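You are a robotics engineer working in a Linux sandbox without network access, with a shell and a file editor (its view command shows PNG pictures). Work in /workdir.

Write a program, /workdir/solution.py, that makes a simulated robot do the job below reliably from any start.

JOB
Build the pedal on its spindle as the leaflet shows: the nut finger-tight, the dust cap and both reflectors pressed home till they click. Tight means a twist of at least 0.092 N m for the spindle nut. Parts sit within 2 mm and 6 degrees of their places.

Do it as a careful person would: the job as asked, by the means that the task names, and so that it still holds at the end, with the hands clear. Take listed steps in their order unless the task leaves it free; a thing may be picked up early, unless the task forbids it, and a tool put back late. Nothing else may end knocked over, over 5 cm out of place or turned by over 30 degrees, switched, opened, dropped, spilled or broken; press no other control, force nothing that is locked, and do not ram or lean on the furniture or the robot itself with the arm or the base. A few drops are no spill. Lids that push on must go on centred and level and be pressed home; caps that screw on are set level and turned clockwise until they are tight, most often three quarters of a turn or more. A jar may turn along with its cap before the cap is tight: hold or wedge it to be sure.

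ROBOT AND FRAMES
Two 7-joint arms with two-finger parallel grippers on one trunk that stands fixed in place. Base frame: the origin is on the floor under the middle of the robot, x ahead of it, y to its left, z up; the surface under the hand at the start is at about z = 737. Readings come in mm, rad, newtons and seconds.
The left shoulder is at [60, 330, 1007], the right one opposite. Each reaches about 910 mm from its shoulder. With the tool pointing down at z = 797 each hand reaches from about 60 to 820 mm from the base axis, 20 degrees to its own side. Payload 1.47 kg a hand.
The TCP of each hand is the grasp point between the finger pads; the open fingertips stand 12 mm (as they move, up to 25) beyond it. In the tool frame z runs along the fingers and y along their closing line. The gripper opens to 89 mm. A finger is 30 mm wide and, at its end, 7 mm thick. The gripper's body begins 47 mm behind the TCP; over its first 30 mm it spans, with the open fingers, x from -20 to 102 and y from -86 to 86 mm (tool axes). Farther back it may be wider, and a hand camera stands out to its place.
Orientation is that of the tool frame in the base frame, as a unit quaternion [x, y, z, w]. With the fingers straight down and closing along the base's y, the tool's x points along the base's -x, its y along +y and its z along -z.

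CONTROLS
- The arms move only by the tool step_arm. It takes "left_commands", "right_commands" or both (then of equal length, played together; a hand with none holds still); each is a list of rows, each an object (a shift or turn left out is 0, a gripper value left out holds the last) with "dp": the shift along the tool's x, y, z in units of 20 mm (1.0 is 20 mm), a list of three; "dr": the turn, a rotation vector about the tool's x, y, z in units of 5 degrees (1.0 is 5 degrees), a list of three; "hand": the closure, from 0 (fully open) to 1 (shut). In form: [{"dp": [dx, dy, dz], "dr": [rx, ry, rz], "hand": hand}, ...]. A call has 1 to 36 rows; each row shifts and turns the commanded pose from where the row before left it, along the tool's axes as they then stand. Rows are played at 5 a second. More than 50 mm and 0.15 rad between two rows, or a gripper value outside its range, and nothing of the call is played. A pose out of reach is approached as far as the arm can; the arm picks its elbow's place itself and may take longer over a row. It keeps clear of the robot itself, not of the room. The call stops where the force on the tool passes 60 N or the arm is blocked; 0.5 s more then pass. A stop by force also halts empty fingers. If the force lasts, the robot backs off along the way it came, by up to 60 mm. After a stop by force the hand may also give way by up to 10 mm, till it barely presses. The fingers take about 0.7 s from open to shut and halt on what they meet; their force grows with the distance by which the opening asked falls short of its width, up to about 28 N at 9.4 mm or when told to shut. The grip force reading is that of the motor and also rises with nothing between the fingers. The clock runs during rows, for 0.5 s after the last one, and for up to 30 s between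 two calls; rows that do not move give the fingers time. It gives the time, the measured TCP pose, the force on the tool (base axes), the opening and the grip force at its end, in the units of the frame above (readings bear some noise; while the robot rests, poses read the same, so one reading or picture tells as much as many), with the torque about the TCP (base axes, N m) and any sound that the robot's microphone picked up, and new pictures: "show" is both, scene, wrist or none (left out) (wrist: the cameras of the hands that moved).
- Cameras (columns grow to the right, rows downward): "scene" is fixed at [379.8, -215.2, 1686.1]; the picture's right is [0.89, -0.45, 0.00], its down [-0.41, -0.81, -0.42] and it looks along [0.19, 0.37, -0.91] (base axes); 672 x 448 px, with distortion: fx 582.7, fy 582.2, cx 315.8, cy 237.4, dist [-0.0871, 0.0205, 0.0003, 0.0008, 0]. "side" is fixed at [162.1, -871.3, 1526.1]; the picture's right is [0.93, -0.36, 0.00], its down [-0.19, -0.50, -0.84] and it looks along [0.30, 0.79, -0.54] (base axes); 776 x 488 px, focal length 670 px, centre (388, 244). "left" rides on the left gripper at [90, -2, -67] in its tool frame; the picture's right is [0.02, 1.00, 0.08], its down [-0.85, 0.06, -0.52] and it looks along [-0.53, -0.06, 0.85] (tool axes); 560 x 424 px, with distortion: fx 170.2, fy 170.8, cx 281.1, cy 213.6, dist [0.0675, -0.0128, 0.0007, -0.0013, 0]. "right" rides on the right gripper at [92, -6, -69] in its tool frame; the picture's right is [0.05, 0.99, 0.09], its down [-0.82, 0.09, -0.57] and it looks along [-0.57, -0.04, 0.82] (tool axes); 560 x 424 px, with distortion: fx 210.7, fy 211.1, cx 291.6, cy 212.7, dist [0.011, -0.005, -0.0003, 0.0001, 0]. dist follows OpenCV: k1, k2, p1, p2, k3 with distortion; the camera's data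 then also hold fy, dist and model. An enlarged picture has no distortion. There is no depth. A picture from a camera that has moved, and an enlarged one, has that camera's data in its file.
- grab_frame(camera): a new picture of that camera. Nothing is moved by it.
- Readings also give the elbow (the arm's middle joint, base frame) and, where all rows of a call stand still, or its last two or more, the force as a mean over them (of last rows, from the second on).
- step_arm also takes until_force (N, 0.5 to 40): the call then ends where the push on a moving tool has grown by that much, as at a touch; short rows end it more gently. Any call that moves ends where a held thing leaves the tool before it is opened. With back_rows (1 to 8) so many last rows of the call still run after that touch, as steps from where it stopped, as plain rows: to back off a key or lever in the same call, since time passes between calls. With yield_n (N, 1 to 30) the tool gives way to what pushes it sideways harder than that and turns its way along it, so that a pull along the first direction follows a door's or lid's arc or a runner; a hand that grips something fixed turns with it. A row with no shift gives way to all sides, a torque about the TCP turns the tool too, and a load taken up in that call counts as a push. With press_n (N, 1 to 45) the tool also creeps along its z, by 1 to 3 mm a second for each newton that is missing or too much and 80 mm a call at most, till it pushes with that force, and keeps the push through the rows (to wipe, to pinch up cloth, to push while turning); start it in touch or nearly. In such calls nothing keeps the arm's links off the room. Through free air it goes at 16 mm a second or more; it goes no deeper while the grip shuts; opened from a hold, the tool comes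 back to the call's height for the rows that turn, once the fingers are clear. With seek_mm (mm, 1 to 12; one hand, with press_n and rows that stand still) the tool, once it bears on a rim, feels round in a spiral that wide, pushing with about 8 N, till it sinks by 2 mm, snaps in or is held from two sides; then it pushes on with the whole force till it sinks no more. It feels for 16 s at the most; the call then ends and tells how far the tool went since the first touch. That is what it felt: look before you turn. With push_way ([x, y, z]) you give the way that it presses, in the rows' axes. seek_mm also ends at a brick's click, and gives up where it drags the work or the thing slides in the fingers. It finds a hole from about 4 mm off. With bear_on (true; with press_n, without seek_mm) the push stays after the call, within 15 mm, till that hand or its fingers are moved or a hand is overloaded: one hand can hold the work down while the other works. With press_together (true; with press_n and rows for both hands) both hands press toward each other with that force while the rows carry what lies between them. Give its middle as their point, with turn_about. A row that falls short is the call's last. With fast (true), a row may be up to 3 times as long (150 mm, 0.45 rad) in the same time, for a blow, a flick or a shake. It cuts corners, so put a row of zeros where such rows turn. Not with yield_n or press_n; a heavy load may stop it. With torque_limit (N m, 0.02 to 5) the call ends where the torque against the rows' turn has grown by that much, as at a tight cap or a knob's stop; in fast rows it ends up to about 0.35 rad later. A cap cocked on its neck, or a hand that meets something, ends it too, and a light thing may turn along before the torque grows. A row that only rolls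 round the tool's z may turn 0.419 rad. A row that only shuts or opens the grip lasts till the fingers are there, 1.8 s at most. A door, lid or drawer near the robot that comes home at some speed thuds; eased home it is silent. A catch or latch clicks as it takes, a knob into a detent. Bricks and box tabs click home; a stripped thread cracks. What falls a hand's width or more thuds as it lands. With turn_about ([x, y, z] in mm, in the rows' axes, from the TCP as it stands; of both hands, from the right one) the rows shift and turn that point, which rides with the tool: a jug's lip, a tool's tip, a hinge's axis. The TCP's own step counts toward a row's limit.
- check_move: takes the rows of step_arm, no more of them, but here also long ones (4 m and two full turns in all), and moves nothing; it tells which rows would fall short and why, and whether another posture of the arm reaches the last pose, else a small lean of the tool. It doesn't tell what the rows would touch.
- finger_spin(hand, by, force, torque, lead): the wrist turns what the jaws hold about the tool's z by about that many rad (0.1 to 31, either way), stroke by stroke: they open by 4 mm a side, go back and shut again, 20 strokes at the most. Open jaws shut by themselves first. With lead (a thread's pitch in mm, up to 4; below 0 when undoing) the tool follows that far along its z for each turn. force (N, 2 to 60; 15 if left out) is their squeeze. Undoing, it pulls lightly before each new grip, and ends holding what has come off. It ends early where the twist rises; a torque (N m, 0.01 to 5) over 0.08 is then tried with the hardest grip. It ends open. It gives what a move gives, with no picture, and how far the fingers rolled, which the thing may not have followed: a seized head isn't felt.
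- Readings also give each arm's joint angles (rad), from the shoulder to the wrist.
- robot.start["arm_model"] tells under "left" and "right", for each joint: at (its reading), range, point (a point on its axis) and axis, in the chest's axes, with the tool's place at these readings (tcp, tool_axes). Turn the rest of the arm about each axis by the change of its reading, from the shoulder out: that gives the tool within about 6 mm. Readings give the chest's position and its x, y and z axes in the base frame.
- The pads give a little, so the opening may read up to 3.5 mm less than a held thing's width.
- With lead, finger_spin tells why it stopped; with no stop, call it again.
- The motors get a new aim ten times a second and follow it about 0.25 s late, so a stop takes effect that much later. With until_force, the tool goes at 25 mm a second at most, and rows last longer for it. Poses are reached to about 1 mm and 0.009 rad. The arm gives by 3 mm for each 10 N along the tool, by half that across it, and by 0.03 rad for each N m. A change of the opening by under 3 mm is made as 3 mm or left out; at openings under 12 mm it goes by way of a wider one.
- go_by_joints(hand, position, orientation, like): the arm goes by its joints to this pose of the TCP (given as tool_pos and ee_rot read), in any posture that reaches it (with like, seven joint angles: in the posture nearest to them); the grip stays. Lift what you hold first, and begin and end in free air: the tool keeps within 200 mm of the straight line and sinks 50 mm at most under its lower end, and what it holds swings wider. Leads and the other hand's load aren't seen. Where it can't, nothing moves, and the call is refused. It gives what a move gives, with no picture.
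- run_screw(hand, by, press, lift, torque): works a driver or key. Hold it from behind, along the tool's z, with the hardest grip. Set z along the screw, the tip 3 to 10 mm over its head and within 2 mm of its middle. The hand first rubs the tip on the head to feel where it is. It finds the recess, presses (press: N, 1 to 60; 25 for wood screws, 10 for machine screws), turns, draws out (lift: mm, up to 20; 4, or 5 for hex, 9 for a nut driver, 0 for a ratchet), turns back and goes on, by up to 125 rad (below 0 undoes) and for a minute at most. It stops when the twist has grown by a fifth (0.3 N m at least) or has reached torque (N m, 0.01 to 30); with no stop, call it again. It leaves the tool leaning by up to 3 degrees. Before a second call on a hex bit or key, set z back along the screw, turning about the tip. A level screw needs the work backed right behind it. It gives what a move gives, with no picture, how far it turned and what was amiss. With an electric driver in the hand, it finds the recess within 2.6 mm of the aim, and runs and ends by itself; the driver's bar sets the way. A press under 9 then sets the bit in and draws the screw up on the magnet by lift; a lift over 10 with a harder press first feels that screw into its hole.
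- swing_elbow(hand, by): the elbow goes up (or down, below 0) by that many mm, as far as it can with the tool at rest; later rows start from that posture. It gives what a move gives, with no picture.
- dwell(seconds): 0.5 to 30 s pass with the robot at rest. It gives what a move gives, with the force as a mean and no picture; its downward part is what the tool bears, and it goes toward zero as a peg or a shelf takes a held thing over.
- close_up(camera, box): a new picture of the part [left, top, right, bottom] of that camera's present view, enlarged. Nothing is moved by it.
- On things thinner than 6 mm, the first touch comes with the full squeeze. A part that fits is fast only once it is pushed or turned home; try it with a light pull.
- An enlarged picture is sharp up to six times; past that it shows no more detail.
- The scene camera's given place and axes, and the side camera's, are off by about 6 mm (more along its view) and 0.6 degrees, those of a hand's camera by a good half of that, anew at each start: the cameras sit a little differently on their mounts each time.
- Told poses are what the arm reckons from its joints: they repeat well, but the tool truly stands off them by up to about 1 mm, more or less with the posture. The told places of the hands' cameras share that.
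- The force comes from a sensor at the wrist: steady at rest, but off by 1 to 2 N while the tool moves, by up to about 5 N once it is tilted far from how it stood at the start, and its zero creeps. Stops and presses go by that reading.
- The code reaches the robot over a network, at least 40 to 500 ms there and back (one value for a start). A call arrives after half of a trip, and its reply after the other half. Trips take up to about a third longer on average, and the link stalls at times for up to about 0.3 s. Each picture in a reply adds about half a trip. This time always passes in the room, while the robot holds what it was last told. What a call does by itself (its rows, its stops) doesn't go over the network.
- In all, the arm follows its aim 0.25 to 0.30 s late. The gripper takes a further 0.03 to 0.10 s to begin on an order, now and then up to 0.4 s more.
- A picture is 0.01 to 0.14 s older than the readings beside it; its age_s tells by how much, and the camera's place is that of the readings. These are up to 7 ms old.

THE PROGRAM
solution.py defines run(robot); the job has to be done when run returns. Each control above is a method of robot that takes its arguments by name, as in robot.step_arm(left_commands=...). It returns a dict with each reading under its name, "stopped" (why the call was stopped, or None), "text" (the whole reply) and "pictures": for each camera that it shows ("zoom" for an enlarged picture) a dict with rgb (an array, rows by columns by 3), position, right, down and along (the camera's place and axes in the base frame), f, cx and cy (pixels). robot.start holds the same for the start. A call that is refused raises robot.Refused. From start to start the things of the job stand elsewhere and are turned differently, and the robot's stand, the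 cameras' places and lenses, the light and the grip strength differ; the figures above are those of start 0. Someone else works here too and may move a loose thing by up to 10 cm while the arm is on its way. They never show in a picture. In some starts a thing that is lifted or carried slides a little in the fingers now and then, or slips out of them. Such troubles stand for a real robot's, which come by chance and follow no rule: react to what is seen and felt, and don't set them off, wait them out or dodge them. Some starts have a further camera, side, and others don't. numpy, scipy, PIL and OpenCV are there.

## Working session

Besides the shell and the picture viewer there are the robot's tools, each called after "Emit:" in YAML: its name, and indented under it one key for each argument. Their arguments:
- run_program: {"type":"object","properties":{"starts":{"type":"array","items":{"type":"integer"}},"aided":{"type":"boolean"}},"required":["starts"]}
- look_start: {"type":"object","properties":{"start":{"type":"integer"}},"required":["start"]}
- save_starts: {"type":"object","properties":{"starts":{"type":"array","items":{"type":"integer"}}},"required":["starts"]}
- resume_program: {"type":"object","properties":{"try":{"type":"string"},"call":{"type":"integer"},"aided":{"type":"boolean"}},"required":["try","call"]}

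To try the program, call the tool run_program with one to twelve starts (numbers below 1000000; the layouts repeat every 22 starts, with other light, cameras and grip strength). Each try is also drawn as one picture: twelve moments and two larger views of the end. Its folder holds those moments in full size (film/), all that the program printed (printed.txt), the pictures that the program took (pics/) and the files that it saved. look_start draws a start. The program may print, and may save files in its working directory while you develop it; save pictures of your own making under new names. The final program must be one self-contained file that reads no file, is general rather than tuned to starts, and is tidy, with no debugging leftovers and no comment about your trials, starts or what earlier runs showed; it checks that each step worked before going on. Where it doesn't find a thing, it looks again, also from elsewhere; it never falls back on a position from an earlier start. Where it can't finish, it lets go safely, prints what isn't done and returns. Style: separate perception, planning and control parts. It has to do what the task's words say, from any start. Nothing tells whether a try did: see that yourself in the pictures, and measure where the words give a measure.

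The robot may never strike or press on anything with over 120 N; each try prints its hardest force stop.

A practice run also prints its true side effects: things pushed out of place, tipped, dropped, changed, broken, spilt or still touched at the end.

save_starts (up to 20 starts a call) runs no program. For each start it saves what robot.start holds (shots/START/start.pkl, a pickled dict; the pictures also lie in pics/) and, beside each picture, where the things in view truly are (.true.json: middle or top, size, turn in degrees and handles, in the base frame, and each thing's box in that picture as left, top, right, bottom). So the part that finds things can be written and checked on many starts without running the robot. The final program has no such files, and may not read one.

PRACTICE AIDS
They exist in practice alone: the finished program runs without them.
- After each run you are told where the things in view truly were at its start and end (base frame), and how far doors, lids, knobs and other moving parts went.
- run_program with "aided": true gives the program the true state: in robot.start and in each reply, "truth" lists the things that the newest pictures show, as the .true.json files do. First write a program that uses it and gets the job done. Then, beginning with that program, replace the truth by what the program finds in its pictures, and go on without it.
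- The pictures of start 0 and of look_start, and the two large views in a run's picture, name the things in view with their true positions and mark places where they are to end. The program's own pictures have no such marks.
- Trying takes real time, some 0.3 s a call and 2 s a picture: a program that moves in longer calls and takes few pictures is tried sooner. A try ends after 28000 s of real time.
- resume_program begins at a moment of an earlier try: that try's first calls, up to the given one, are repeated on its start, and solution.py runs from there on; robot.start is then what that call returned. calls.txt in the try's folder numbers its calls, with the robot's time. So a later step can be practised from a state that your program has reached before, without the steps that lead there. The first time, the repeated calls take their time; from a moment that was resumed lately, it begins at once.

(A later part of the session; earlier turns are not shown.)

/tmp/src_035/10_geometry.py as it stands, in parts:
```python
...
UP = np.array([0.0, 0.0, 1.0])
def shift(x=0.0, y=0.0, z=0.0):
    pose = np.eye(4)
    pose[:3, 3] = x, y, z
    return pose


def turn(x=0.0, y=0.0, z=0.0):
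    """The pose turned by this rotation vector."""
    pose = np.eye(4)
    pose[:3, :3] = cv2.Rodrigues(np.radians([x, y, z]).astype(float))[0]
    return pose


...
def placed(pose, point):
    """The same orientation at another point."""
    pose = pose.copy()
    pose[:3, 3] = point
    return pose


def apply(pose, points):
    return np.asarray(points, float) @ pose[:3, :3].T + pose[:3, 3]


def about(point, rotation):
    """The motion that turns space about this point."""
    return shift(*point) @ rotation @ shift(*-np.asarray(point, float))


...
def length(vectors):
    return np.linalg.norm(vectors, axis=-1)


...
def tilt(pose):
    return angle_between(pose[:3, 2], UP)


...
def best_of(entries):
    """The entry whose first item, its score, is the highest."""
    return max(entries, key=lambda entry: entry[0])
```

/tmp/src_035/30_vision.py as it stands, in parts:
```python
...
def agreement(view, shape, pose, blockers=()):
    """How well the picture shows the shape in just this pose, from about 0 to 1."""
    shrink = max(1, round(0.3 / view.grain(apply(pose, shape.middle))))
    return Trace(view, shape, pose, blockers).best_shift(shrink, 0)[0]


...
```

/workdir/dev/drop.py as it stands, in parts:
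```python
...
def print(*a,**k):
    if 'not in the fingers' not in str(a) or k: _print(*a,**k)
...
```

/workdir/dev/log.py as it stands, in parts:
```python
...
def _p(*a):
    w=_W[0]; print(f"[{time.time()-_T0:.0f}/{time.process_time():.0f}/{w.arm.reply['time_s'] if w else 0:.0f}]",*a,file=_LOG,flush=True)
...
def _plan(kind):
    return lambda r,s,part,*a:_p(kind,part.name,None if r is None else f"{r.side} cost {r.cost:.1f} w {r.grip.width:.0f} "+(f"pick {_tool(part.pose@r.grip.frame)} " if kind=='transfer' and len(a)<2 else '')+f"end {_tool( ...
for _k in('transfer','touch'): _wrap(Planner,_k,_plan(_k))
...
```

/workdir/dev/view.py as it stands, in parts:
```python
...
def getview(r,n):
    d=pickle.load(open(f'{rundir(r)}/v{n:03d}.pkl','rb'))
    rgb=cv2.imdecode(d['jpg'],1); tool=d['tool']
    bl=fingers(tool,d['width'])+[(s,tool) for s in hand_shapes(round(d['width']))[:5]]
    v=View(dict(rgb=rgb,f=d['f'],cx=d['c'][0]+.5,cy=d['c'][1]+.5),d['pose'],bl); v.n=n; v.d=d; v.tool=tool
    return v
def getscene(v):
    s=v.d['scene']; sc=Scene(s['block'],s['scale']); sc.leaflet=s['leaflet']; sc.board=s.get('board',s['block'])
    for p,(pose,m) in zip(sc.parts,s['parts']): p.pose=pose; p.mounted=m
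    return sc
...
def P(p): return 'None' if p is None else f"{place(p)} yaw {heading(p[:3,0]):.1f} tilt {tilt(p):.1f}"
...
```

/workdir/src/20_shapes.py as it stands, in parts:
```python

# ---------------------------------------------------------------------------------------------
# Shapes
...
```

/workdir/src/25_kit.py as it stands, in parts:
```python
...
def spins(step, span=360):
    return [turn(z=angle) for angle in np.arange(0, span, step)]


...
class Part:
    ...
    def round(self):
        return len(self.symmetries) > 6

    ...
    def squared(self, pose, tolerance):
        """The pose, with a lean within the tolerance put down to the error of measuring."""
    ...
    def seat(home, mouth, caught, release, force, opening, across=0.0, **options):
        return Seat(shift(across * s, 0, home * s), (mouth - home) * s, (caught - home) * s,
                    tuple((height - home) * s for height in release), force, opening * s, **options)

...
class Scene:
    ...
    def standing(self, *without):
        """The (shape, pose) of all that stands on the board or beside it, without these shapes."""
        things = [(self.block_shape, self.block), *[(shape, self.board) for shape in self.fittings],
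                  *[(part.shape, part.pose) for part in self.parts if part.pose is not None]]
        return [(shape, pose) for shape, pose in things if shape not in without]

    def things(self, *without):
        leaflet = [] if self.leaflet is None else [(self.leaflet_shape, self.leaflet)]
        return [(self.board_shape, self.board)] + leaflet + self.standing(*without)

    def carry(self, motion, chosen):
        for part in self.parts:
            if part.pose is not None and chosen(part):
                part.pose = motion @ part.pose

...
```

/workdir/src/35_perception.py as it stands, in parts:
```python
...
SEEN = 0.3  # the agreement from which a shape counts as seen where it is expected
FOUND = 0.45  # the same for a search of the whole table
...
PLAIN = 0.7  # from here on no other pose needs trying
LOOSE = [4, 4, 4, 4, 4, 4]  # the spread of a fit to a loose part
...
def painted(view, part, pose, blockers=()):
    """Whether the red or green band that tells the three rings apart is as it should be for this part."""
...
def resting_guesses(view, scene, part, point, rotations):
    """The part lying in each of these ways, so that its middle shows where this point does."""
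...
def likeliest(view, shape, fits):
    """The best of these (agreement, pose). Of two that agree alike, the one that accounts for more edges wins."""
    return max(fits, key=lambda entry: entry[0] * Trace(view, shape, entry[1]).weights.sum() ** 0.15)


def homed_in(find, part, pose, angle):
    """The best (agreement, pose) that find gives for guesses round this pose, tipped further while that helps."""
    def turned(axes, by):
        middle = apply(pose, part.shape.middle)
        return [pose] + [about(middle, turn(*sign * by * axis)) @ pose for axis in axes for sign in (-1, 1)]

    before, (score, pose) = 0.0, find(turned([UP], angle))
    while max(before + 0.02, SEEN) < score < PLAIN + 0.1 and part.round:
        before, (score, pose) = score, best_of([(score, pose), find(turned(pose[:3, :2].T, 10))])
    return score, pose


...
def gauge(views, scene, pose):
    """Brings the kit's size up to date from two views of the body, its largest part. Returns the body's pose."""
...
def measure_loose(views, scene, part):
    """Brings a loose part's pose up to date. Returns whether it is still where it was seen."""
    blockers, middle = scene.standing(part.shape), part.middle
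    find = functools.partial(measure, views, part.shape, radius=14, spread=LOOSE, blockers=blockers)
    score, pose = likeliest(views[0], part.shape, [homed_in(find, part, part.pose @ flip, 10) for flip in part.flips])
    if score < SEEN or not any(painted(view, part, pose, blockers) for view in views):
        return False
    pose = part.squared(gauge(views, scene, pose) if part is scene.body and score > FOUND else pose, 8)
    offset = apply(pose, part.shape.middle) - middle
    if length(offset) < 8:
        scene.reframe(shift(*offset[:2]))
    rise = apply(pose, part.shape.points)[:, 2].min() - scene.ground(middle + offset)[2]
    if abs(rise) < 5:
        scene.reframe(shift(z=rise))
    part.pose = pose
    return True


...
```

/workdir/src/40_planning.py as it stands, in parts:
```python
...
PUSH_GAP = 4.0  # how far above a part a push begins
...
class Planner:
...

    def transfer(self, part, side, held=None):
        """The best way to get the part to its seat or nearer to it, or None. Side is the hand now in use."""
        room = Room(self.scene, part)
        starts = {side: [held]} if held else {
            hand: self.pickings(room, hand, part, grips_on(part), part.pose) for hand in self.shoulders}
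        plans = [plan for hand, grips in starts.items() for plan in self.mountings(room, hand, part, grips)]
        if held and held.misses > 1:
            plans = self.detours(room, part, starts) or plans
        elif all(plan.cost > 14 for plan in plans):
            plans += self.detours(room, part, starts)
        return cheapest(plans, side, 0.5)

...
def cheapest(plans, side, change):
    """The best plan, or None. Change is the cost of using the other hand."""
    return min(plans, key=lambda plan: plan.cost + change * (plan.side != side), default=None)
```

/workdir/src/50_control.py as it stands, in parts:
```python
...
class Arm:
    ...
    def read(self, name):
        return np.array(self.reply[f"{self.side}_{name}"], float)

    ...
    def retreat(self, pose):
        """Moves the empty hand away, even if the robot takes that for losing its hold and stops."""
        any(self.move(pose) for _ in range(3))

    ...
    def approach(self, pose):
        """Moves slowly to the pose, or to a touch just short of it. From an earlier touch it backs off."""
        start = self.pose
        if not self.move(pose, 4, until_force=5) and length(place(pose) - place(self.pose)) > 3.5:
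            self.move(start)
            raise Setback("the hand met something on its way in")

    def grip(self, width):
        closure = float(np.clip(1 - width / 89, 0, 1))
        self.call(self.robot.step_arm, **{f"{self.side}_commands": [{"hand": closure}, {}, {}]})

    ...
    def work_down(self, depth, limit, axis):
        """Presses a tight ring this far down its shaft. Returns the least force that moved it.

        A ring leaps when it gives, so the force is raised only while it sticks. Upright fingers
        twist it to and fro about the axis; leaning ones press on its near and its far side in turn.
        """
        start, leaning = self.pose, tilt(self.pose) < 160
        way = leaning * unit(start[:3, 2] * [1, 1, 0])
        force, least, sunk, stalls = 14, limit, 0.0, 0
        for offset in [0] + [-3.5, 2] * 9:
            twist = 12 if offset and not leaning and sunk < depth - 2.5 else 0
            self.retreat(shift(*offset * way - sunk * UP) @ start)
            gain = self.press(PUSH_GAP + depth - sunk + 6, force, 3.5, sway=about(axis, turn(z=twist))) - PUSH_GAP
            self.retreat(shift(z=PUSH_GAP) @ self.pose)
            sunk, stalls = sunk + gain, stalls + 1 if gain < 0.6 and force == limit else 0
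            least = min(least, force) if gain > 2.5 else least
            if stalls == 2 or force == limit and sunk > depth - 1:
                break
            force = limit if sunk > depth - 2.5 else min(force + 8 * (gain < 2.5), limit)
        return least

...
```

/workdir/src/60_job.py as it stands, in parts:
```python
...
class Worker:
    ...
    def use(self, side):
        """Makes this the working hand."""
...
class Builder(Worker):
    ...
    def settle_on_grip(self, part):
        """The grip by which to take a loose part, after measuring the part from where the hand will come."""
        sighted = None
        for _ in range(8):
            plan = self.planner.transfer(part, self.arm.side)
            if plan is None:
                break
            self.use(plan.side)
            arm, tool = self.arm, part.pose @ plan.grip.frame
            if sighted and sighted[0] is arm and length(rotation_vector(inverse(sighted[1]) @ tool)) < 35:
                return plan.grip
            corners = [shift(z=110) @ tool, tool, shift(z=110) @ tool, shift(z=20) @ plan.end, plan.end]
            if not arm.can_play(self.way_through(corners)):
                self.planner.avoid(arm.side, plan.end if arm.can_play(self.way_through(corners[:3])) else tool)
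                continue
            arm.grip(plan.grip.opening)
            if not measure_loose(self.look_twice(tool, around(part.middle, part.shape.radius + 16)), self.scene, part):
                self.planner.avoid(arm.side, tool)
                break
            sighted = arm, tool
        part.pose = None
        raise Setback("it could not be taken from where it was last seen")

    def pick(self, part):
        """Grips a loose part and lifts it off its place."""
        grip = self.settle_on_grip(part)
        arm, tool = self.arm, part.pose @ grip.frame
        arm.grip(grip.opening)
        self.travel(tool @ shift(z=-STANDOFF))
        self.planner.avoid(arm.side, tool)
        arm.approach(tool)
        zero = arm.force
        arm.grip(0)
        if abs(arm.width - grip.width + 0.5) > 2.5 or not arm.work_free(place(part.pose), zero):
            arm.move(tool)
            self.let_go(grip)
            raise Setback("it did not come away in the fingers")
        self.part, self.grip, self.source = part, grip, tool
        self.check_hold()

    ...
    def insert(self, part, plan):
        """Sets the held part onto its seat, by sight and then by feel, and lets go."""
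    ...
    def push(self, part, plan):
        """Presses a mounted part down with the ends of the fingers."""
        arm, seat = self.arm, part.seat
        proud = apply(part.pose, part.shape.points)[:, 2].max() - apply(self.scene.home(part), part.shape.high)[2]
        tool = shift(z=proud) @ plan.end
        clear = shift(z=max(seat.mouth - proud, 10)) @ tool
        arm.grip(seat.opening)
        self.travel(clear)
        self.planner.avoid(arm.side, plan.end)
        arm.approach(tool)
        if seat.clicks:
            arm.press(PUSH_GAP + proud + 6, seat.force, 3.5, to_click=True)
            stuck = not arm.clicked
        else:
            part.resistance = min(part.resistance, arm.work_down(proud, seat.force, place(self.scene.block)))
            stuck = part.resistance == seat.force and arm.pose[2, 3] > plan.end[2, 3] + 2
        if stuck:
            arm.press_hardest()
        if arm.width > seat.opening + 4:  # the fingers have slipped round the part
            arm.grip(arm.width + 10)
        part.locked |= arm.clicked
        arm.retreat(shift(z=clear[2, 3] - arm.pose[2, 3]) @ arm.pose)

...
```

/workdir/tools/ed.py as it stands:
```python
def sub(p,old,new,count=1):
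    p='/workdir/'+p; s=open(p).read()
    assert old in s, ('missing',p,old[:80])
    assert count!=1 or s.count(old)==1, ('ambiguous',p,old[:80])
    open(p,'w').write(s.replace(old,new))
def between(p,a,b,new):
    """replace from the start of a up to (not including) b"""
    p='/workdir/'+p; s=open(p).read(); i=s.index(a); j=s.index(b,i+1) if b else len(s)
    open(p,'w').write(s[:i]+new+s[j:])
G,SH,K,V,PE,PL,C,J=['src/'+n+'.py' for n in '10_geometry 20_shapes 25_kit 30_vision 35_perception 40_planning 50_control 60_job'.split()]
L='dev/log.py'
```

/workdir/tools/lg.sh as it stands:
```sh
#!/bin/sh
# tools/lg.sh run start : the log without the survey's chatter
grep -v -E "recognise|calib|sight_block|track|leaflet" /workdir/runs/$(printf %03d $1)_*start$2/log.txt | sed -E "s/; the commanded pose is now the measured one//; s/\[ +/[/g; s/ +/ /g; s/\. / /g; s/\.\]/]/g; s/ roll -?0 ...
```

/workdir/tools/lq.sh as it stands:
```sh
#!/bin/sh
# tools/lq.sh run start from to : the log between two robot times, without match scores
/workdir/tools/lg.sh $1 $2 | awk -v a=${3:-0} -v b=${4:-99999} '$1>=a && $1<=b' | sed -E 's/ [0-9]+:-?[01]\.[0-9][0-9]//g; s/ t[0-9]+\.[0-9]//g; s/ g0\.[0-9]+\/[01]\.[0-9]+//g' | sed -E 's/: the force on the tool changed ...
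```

```bash
cd /workdir && W=420 tools/lq.sh 38 110 60 640 | grep -v -E "not reached|held d|transfer|loose|ELBOW" | cut -c1-330
```

```text
78 work_free True -4.2:-1 -6.7:-1 -9.7:0 w 23.6
85 fixture True [601.1 18.42 750.58] yaw 5.9
94 press [9 5 1.8] 8.9 8.9:0 8.9:0 w 23.6
101 press [27.1 8 4 ] 27.4 4.2:0 8.2:0 16.3:0 27.5:0 w 23.6
104 touch seal right cost 5.2 w 0 end [594 20 825] face 171 lean 45 foot [-19.87 0 30.07]
125 fixture True [600.52 18.97 749.66] yaw 6.1
125 mounted seal True [1.25 -0.82 26.95] yaw 0.1 tilt 7.0 high -1 
125 touch seal right cost 5.1 w 0 end [598 12 824] face -114 lean 45 foot [-19.87 0 30.07]
146 press [38.3 14 3.5] 4.4 3.4:6 4.2:9 4.4:14 3.8:1 w 14.0
156 press [37.9 22 3.5] 7.9 3.2:1 3.6:5 4.1:11(-4,-4) 4.7:14 6.0:16 6.4:21 7.6:20>-1.5 7.9:23>-1.5 7.4:2 w 14.0
164 press [34 22 3.5] 7.3 1.1:4 1.3:9 1.6:13 3.3:14 6.6:14 7.1:19 7.3:22 6.6:0 w 14.4
173 press [30.7 22 3.5] 8.2 1.1:3 1.4:9 1.5:13 5.0:14 5.3:19 7.5:19 8.2:22>-1.7 7.7:2>-1.6 w 14.0
181 press [26.5 22 3.5] 5.0 1.1:5 1.3:9 1.4:13 3.5:15 4.9:18 5.0:22 4.3:2 w 14.0
190 press [25.5 30 3.5] 7.4 2.8:2 3.0:7 3.2:12 3.9:16 4.0:20 7.0:21(-4,-4) 7.1:26>-1.7 7.4:31(-4,-4)>-1.7 6.8:2>-2.0 w 14.0
199 press [22.1 30 3.5] 6.0 1.5:3 1.7:8 1.9:13 3.3:15 4.7:18 5.6:23 5.8:26(-4,-2) 6.0:31(-4,-3) 5.3:2 w 14.0
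212 press [20.1 38 3.5] 7.7 2.0:2 2.3:8 2.6:12 4.6:14 5.1:19 6.1:23(-4,-3) 6.3:26 6.6:31(-3,-4) 7.1:36(-4,-4) 7.7:38(-4,-2)>-2.4 7.2:2>-2.9 w 14.4
225 press [16.4 38 3.5] 7.5 2.3:3 2.5:8 2.7:12 2.9:16 4.2:18 5.4:20 5.6:25 5.9:31(-5,-4) 6.6:34(-4,-3) 7.0:38(-4,-2) 7.5:38 6.6:0['stopped in row 4 (right hand): the held thing left the tool'] w 12.0
236 press [12.9 38 3.5] 3.7 2.9:5>2.4 3.0:11>2.3 3.0:15(-3,-4)>2.1 3.1:20(-3,-4)>2.0 3.1:24(-4,-4)>1.9 3.2:29 3.4:33(-4,-4) 3.6:37(-4,-3) 3.7:39 3.5:6>1.9 w 12.0
243 press [13.2 38 3.5] 4.2 4.1:6>-3.2 4.1:11(-4,-3)>-3.2 4.1:16(-4,-4)>-3.3 4.1:20>-3.4 4.2:26(-4,-4)>-3.5 4.2:29>-3.6 4.2:3(5,4)>-3.3 w 12.0
255 fixture True [594.5 15.45 749.83] yaw 3.9
255 mounted seal True [0.11 -0.09 1.62] yaw 0.2 tilt 6.0 high -100 
255 touch seal right cost 5.2 w 0 end [587 17 824] face 169 lean 45 foot [-19.87 0 30.07]
271 reply right ["stopped in row 23 (right hand) touch] [587 16 830] face 169 lean 45 w 13.6 F [-1.4 -1.5 -0.4]
274 SETBACK the hand met something on its way in
274 touch seal right cost 5.2 w 0 end [587 17 824] face 169 lean 45 foot [-19.87 0 30.07]
281 fixture True [595.27 14.12 749.66] yaw 3.9
281 mounted seal True [0.09 -0.5 2.29] yaw 0.3 tilt 8.0 high -92 
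281 touch seal right cost 5.5 w 0 end [587 8 823] face -146 lean 52 foot [-20.93 0 29.05]
301 press [13.8 14 3.5] 5.6 2.5:1 3.9:6 4.7:9 5.5:13 5.6:16 5.2:2 w 14.0
312 press [12.2 38 3.5] 6.8 2.4:1 2.8:6 3.3:10 3.5:15(-4,-3) 3.6:19(-4,-4) 6.3:22(-4,-3) 6.5:26 6.6:30(-4,-3) 6.7:35(-5,-3) 6.8:39(-5,-2) 5.4:2 w 14.0
323 fixture True [595.37 15.05 749.85] yaw 3.9
323 mounted seal True [0.47 0.14 -0.36] yaw 0.2 tilt 3.5 high 11 
332 UNWIND right [-1 -8 25 108 -1 69 25]
360 work_free True -5.1:-3 -6.0:-3 -7.6:-3 -9.1:-3 w 23.6
370 fixture True [595.43 14.69 749.99] yaw 3.8
378 press [9 5 1.8] 8.9 7.9:0 8.9:0 w 23.6
396 press [82.7 8 4 ] 72.6 32.7:0 70.9:1 72.6:6 72.6:8 72.6:1 w 23.6
398 touch red bearing right cost 4.8 w 0 end [589 11 830] face -146 lean 45 foot [-21.19 0 31.39]
404 fixture True [595.45 14.81 749.35] yaw 3.8
404 mounted red bearing True [0.49 -0.16 8.59] yaw 0.0 tilt 0.8 high 81 
404 touch red bearing right cost 4.8 w 0 end [589 11 830] face -146 lean 45 foot [-21.19 0 31.39]
421 press [18.8 14 3.5] 3.4 1.9:2 2.3:7 3.3:11 3.4:15 3.2:1 w 13.2
430 press [19.4 22 3.5] 9.7 3.2:6 3.2:10 3.4:14 4.1:19(-4,-4) 7.6:17 9.5:20(-4,-2) 9.7:23 9.3:0 w 13.2
439 press [13.7 22 3.5] 5.3 3.3:0 3.4:7 4.8:8 4.9:14 5.0:20(-4,-3) 5.1:22 5.3:22 4.9:1 w 13.6
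450 press [12.4 38 3.5] 5.8 2.8:2 3.2:7 3.3:11 5.1:15(-4,-2) 5.2:18(-4,-2) 5.6:23 5.6:28(-4,-3) 5.7:31(-4,-2) 5.8:38(-4,-4) 5.8:39 5.2:1 w 13.6
461 fixture True [595.54 15.52 749.54] yaw 3.9
461 mounted red bearing True [0.42 -0.09 -0.58] yaw 0.2 tilt 0.6 high 56 
472 UNWIND right [6 -7 19 108 -2 70 25]
501 work_free True -3.6:-2 -6.4:-2 -8.4:-2 w 26.8
514 fixture True [596.05 14.63 749.88] yaw 3.7
524 press [9 5 1.8] 9.4 9.8:0 w 26.8
543 press [85.8 8 4 ] 85.6 79.7:0 84.5:0 85.6:2 85.6:3 w 26.8
546 touch body right cost 0.8 w 0 end [596 15 901] face -131 lean -0 foot [0 0 110.53]
552 UNWIND right [1 -8 23 108 -1 70 25]
561 fixture True [595.46 14.89 748.32] yaw 3.9 body [0.04 -0.14 0.34] yaw -76.2
561 touch body right cost 0.9 w 32 end [596 15 878] face -79 lean -0 foot [0 0 89.45]
573 fixture True [594.97 14.78 748.32] yaw 3.9 body [0 -0.16 0 ] yaw -76.3
592 fixture True [594.97 14.69 747.88] yaw 3.9 body [0.38 0.22 0 ] yaw -90.1
634 work_free True 0.3:-8(4,1) -0.2:-5 -0.3:-1 -0.8:-7 -1.4:-3 -1.8:-3 -1.3:-8 -2.5:-1 -2.2:-8 -2.1:-5 -1.4:-3 -1.3:-6 -2.0:-2 -1.4:-5 -3.6:2 -6.5:0 -10.7:0 w 22.0
640 fixture True [595.55 14.55 748.42] yaw 3.8 body [0.37 0.09 0 ] yaw -90.1
```

```bash
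cd /workdir && cat > tools/lf.sh <<'E'
#!/bin/sh
# tools/lf.sh run start from to : the full log between two robot times
awk -F'[]/]' -v a=$3 -v b=$4 '$3>=a && $3<=b' /workdir/runs/$(printf %03d $1)_start$2/log.txt | sed -E 's/^\[[0-9]+\/[0-9]+\/([0-9]+)\]/\1/; s/ +/ /g; s/: the force on the tool changed[^]]*/ touch/; s/ roll -?0//g; s/ tilt 0.0//g; s/(h [0-9]+\.[0-9])[0-9]+/\1/' | grep -v "not reached" | cut -c1-${W:-230}
E
chmod +x tools/lf.sh; tools/lf.sh 38 124 895 945; echo; tools/lf.sh 38 127 400 600
```

```text
906 loose dust cap True [786.3 26.73 751.99] [786.3 26.73 742.37] yaw 15.1 table 742.4 v74:0.90 v75:0.84 =0.84 t0.1 v74:0.61 v75:0.53 =0.49 t179.9 
906 transfer dust cap right cost 5.6 w 30 pick [783. 25. 772.] face -150 lean 30 end [624. -27. 892.] face -145 lean 30 h 0.9 foot [-11.27 -0. 27.49]
915 reply right ["stopped in row 7 (right hand) touch] [779. 22. 781.] face -150 lean 30 w 37.5 F [-0.3 0.2 1. ]
916 SETBACK the hand met something on its way in
916 transfer dust cap left cost 5.6 w 30 pick [790. 26. 774.] face 165 lean 22 end [631. -27. 895.] face 155 lean 22 h 0.9 foot [-16.26 -0. 27.98]
943 loose dust cap True [786.96 26.46 751.85] [786.96 26.46 742.24] yaw 15.7 table 742.2 v76:0.85 v77:0.83 =0.80 t0.1 v76:0.65 v77:0.60 =0.55 t179.9 
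943 transfer dust cap left cost 5.7 w 30 pick [791. 25. 774.] face 166 lean 22 end [631. -27. 895.] face 155 lean 22 h 0.9 foot [-16.26 -0. 27.98]

400 reply right ['stopped in row 4 (right hand): the held thing left the tool; the commanded pose is now the measured one'] [548. 105. 928.] face -110 lean 5 w 0.0 F [ 0. -0.2 0. ]
400 SETBACK the body is not in the fingers
406 track [667.58 -36.86 744.46] yaw -12.8 [668.34 -37.28 744.46] yaw -12.8 v44:0.86 v44:0.70
406 recognise body [610. 107.99 747.88] -> 0.48 [549.67 121.25 748.29] yaw 79.7 tilt 90.0 v49:0.49 v49:0.48 v49:0.40 
406 recognise body [563.2 79.19 747.88] -> 0.65 [547.74 124.44 748.3 ] yaw 78.6 tilt 90.0 v50:0.39 v50:0.65 v50:0.50 
406 recognise body [605.6 156.79 747.88] -> 0.63 [546.95 124.46 748.3 ] yaw 78.9 tilt 90.0 v51:0.37 v51:0.63 v51:0.49 
406 transfer body right cost 15.3 w 26 pick [581. 118. 768.] face 169 lean 15 roll 2 end [460. -5. 768.] face -90 lean 15 h None foot [-38.2 -0. 10.05]
434 loose body True [588.5 107.89 754.89] [550.04 117.7 754.89] yaw 75.7 tilt 90.0 table 732.9 v52:0.39 v53:0.44 =0.49 t84.6 v52:0.43 v53:0.37 =0.44 t93.5 g0.961/0.965 
434 transfer body left cost 13.8 w 26 pick [589. 109. 772.] face 166 lean -0 roll 3 end [ 420. -160. 766.] face 150 lean -0 h None foot [-39.55 0. 17.29]
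466 loose body True [590.83 109.47 756.73] [552.41 119.43 756.73] yaw 75.5 tilt 90.0 table 732.9 v54:0.41 v55:0.47 =0.45 t89.8 v54:0.42 v55:0.46 =0.40 t89.4 g0.966/0.965 
466 transfer body left cost 13.9 w 26 pick [591. 110. 774.] face 165 lean -0 roll 2 end [ 420. -120. 766.] face 120 lean -0 h None foot [-39.55 0. 17.29]
481 reply left ["stopped in row 6 (left hand) touch] [591. 110. 794.] face 166 lean -0 roll 3 w 30.7 F [-0.4 -0.3 0.7]
482 SETBACK the hand met something on its way in
482 transfer body right cost 14.2 w 26 pick [588. 111. 769.] face 165 lean 15 roll 2 end [480. 17. 761.] face -90 lean 15 h None foot [-38.2 -0. 2.55]
510 loose body True [589.2 107.57 754.99] [627.5 97.15 754.99] yaw 74.8 tilt 90.0 table 732.9 v56:0.45 v57:0.45 =0.45 t91.0 v56:0.52 v57:0.47 =0.51 t92.3 g0.963/0.965 
510 transfer body right cost 8.5 w 31 pick [538. 122. 766.] face -15 lean -30 roll -2 end [660. -43. 876.] face -148 lean 60 h 0.0 foot [-74.61 0. 55.63]
528 loose body True [588.89 106.77 753.31] [550.52 116.94 753.31] yaw 75.2 tilt 90.0 table 732.9 v58:0.28 v59:0.22 =0.31 t93.6 v58:0.38 v59:0.25 =0.37 t84.8 
528 transfer body right cost 14.7 w 26 pick [585. 109. 770.] face 165 lean 15 roll 3 end [460. -5. 765.] face -90 lean 15 h None foot [-38.2 -0. 7.05]
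551 loose body True [588.82 107.95 753.87] [550.98 117.81 747.03] yaw 75.0 tilt 80.1 table 731.8 v60:0.57 v61:0.83 =0.78 t80.1 v60:0.52 v61:0.55 =0.57 t96.3 g0.967/0.965 
551 transfer body right cost 14.2 w 26 pick [586. 109. 771.] face 165 lean 10 roll 2 end [460. -0. 765.] face -90 lean -0 h None foot [-39.55 0. 17.29]
570 work_free True -4.0:-1 -6.9:-1 -9.6:-1 w 26.0
570 transfer body right cost 12.0 w 26 end [460. -0. 765.] face -90 lean -0 h None foot [-39.55 0. 17.29]
584 held d(tool) [-0.15 0.04 0.12] rot [-3.92 -0.05 -0.02] v62:0.73
597 press [30. 2. 1.8] 18.8 18.7:1 18.8:4(-1,-1) 18.8:1 w 26.0
600 transfer body right cost 7.6 w 31 pick [460. 53. 761.] face -90 lean -30 end [658. -44. 876.] face -148 lean 60 h 0.0 foot [-74.61 -0. 57.43]
```

```bash
cd /workdir && cat > /tmp/e4.py <<'E'
import sys; sys.path.insert(0,'/workdir/tools')
from ed import *
between(PE,'def homed_in(','# ------','''def homed_in(find, part, pose, angle, propped):
    """The best (agreement, pose) that find gives for guesses round this pose.

    A part that may be propped up is tipped this way and that for as long as it then shows better.
    """
    def turned(axes, by):
        middle = apply(pose, part.shape.middle)
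        return [pose] + [about(middle, turn(*sign * by * axis)) @ pose for axis in axes for sign in (-1, 1)]

    before, (score, pose) = 0.0, find(turned([UP], angle))
    while propped and max(before + 0.02, SEEN) < score < PLAIN + 0.1:
        before, (score, pose) = score, best_of([(score, pose), find(turned(pose[:3, :3].T, 10))])
    return score, pose


def recognise(view, scene, part, point):
    """How well the part shows near this point, lying on any face or propped up: (agreement, pose)."""
    blockers, shape, propped = scene.standing(part.shape), part.shape, scene.may_prop(part, point)
    find = functools.partial(match, view, shape, radius=4, spread=LOOSE, blockers=blockers)

    def best(rotations):
        _, pose = find(resting_guesses(view, scene, part, point, rotations), radius=6 + 0.6 * shape.radius)
        return likeliest(view, shape, [homed_in(find, part, pose @ flip, 5, propped and part.round) for flip in part.flips])

    score, pose = best(part.rests)
    if propped and part is not scene.body and score < PLAIN:
        leaning = best([spin @ turn(x=lean) @ turn(z=90)
                        for spin in spins(12 if part.keyed else 30) for lean in (20, 40, 60, 78)])
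        score, pose = best_of([(score, pose), leaning]) if leaning[0] > PLAIN - 0.1 else (score, pose)
    rotation = placed(part.squared(pose, 12 if propped else 45), 0)
    rested, = resting_guesses(view, scene, part, apply(pose, shape.middle), [rotation])
    return score * painted(view, part, pose, blockers), rested


''')
sub(PE,'''    score, pose = likeliest(views[0], part.shape, [homed_in(find, part, part.pose @ flip, 10) for flip in part.flips])
''','''    propped = scene.may_prop(part, middle)
    score, pose = likeliest(views[0], part.shape,
                            [homed_in(find, part, part.pose @ flip, 10, propped) for flip in part.flips])
''')
sub(PE,'''    pose = part.squared(gauge(views, scene, pose) if part is scene.body and score > FOUND else pose, 8)
''','''    if part is scene.body and score > FOUND:
        pose = gauge(views, scene, pose)
    pose = part.squared(pose, 8 if propped else 20)
''')
sub(K,'''    def carry(self, motion, chosen):''','''    def may_prop(self, part, middle):
        """Whether the edge of anything is near enough to prop up the part, if that lies at this point."""
        return any(length(apply(pose, shape.points)[:, :2] - middle[:2]).min() < part.shape.radius + 4
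                   for shape, pose in self.things(part.shape))

    def carry(self, motion, chosen):''')
sub(PL,'''    def transfer(self, part, side, held=None):
        """The best way to get the part to its seat or nearer to it, or None. Side is the hand now in use."""''','''    def transfer(self, part, side, held=None, change=0.0):
        """The best way to get the part to its seat or nearer to it, or None.

        Side is the hand now in use, held its grip on the part, and change the cost of using the other.
        """''')
sub(PL,'return cheapest(plans, side, 0.5)','return cheapest(plans, side, change)')
sub(J,'''        sighted = None
        for _ in range(8):
            plan = self.planner.transfer(part, self.arm.side)''','''        sighted, change = None, 0.5
        for _ in range(8):
            plan = self.planner.transfer(part, self.arm.side, change=change)''')
sub(J,'''            sighted = arm, tool
''','''            sighted, change = (arm, tool), 5 * change
''')
sub(J,'''        arm.approach(tool)
        zero = arm.force
        arm.grip(0)''','''        zero = arm.force
        arm.approach(tool)
        arm.grip(0)''')
sub(C,'''        start, leaning = self.pose, tilt(self.pose) < 160
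''','''        start, opening, leaning = self.pose, self.width, tilt(self.pose) < 160
''')
sub(C,'''            self.retreat(shift(z=PUSH_GAP) @ self.pose)
''','''            if self.width < opening - 1:  # the load has closed the fingers on the shaft
                self.grip(opening + 5)
                self.retreat(shift(z=PUSH_GAP) @ self.pose)
                self.grip(opening)
            else:
                self.retreat(shift(z=PUSH_GAP) @ self.pose)
''')
sub(C,'force == limit and sunk > depth - 1:','force == limit and sunk > depth - 2:')
sub(L,"return lambda r,s,part,*a:_p(kind","return lambda r,s,part,*a,**k:_p(kind")
E
python3 /tmp/e4.py; grep -h "^\[.*\] press" runs/038_*/log.txt | sed -E 's/.*press \[ *[-0-9.]+ +([0-9.]+).*(left the tool|w) .*w? ?([0-9.]+)$/&/' | awk '{f=($0~/left the tool/)?"L":""; print f $NF}' | tr '\n' ' ' | sed -E 's/ (2[0-9]|3[0-9]|4|5[0-9])\.[0-9]//g' | cut -c1-2500
```

```text
23.6 14.0 14.0 14.4 14.0 14.0 14.0 14.0 14.4 L12.0 12.0 12.0 14.0 14.0 13.2 13.2 13.6 13.6 10.8 10.8 10.8 10.8 12.8 12.8 12.8 0.0 0.0 13.2 13.2 13.2 13.2 13.2 13.2 13.2 13.2 13.2 13.2 13.2 13.2 13.2 13.6 13.6 13.6 13.6 13.6 13.6 14.0 13.6 13.6 13.6 10.8 10.8 10.8 10.8 10.8 10.8 10.4 L10.8 13.2 0.0 0.0 13.1 13.7 13.7 13.7 13.7 13.7 13.7 13.1 13.7 13.7 13.1 13.1 13.1 13.1 13.1 12.7 13.1 13.1 13.1 L12.3 12.3 12.3 13.6 13.6 13.6 13.6 13.6 13.6 14.0 13.6 13.6 14.0 14.0 13.6 10.8 10.8 10.8 12.7 0.0 0.0 0.0 0.0 12.3 12.3 12.3 12.3 12.9 12.9 12.9 12.9 12.9 12.9 9.9 9.6 9.6 9.3 12.0 0.0 0.0 0.0 13.5 13.5 13.5 13.5 13.5 13.5 13.5 13.5 13.5 13.5 13.9 13.5 13.5 L13.9 13.5 13.5 13.5 13.9 13.5 13.5 12.9 12.9 12.9 11.2 11.2 11.2 11.2 11.2 10.9 10.9 10.9 12.9 0.0 5.0 5.0 0.0 5.0 5.0 0.0 12.7 12.7 12.7 13.3 13.3 13.3 13.6 13.6 13.6 13.3 L13.6 13.9 13.6 10.5 10.8 10.5 12.4 0.0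 0.0 0.0 12.4 12.4 12.4 12.4 12.4 12.4 13.2 13.2 13.2 13.2 10.8 10.0 10.4 10.0 10.0 12.0 0.0 0.0 0.0 13.2 13.2 13.6 13.2 13.2 11.2 11.2 11.2 11.2 12.8 13.2 L12.3 9.7 9.7 9.7 12.1 
```

```bash
cd /workdir && cat > /tmp/e5.py <<'E'
import sys; sys.path.insert(0,'/workdir/tools')
from ed import *
sub(C,'''                self.grip(opening + 5)
                self.retreat(shift(z=PUSH_GAP) @ self.pose)
                self.grip(opening)
            else:
                self.retreat(shift(z=PUSH_GAP) @ self.pose)
''','''                break
            self.retreat(shift(z=PUSH_GAP) @ self.pose)
''')
sub(C,'if self.width < opening - 1:  # the load has closed the fingers on the shaft','if not -1 < self.width - opening < 4:  # the load has forced the fingers onto the shaft or round the ring')
sub(J,'''        if arm.width > seat.opening + 4:  # the fingers have slipped round the part
            arm.grip(arm.width + 10)
''','''        arm.grip(arm.width + 8)
''')
E
python3 /tmp/e5.py; sed -n '/def work_down/,/def press_hardest/p' src/50_control.py; cat > /tmp/t10.py <<'E'
exec(open('/workdir/dev/view.py').read().split("if __name__")[0])
for r,ns,i in (('38/127',(52,54,56,58,60),2),('38/111',(77,),4),('38/97',(97,99),5)):
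  for n in ns:
    vs=[getview(r,n),getview(r,n+1)]; sc=getscene(vs[0]); part=sc.parts[i]; t=time.time()
    print(r,n,sc.may_prop(part,part.middle),measure_loose(vs,sc,part),P(part.pose),[round(agreement(v,part.shape,part.pose,sc.standing(part.shape)),2) for v in vs],round(time.time()-t,1))
for r,n,i,pt in (('38/111',17,4,[784.4,-34.95,757.9]),('38/111',76,4,[784.4,-30.9,759.7]),('38/97',13,5,[838.8,65.8,746.6])):
    v=getview(r,n); sc=getscene(v); t=time.time(); s,p=recognise(v,sc,sc.parts[i],np.array(pt)); print(n,round(s,2),P(p),round(time.time()-t,1))
E
python3 /tmp/t10.py
```

```text
    def work_down(self, depth, limit, axis):
        """Presses a tight ring this far down its shaft. Returns the least force that moved it.

        A ring leaps when it gives, so the force is raised only while it sticks. Upright fingers
        twist it to and fro about the axis; leaning ones press on its near and its far side in turn.
        """
        start, opening, leaning = self.pose, self.width, tilt(self.pose) < 160
        way = leaning * unit(start[:3, 2] * [1, 1, 0])
        force, least, sunk, stalls = 14, limit, 0.0, 0
        for offset in [0] + [-3.5, 2] * 9:
            twist = 12 if offset and not leaning and sunk < depth - 2.5 else 0
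            self.retreat(shift(*offset * way - sunk * UP) @ start)
            gain = self.press(PUSH_GAP + depth - sunk + 6, force, 3.5, sway=about(axis, turn(z=twist))) - PUSH_GAP
            if not -1 < self.width - opening < 4:  # the load has forced the fingers onto the shaft or round the ring
                break
            self.retreat(shift(z=PUSH_GAP) @ self.pose)
            sunk, stalls = sunk + gain, stalls + 1 if gain < 0.6 and force == limit else 0
            least = min(least, force) if gain > 2.5 else least
            if stalls == 2 or force == limit and sunk > depth - 2:
                break
            force = limit if sunk > depth - 2.5 else min(force + 8 * (gain < 2.5), limit)
        return least

    def press_hardest(self):
38/127 52 True True [550.25 117.89 748.09] yaw 75.0 tilt 80.4 [0.82, 0.83] 7.7
38/127 54 True True [549.73 119.89 749.05] yaw 75.4 tilt 79.7 [0.76, 0.8] 7.6
38/127 56 True True [550.75 117.67 747.67] yaw 75.0 tilt 80.0 [0.8, 0.78] 7.5
38/127 58 True True [550.7  116.78 748.21] yaw 75.0 tilt 80.0 [0.74, 0.66] 9.2
38/127 60 True True [550.86 117.84 746.84] yaw 75.0 tilt 80.1 [0.8, 0.77] 6.7
38/111 77 False True [786.23 -34.22 754.56] yaw 19.3 tilt 0.0 [0.68, 0.55] 0.5
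38/97 97 True True [845.17  64.67 753.02] yaw -14.4 tilt 149.4 [0.86, 0.83] 2.5
38/97 99 True True [846.6   63.71 752.5 ] yaw -9.4 tilt 153.9 [0.78, 0.88] 2.1
17 0.68 [782.23 -32.17 754.88] yaw 30.3 tilt 0.0 0.4
76 0.64 [782.92 -32.21 756.63] yaw 28.8 tilt 0.0 0.4
13 0.8 [845.82  64.71 752.24] yaw -0.9 tilt 163.0 0.8
```

```bash
cd /workdir && wc -l src/*.py && cat tools/build.sh
```

```text
    22 src/00_head.py
    99 src/10_geometry.py
   255 src/20_shapes.py
   203 src/25_kit.py
   180 src/30_vision.py
   398 src/35_perception.py
   329 src/40_planning.py
   202 src/50_control.py
   459 src/60_job.py
  2147 total
#!/bin/sh
# usage: tools/build.sh [extra dev files...]
cd /workdir && cat src/*.py "$@" > solution.py && python3 -m py_compile solution.py && wc -l solution.py
```

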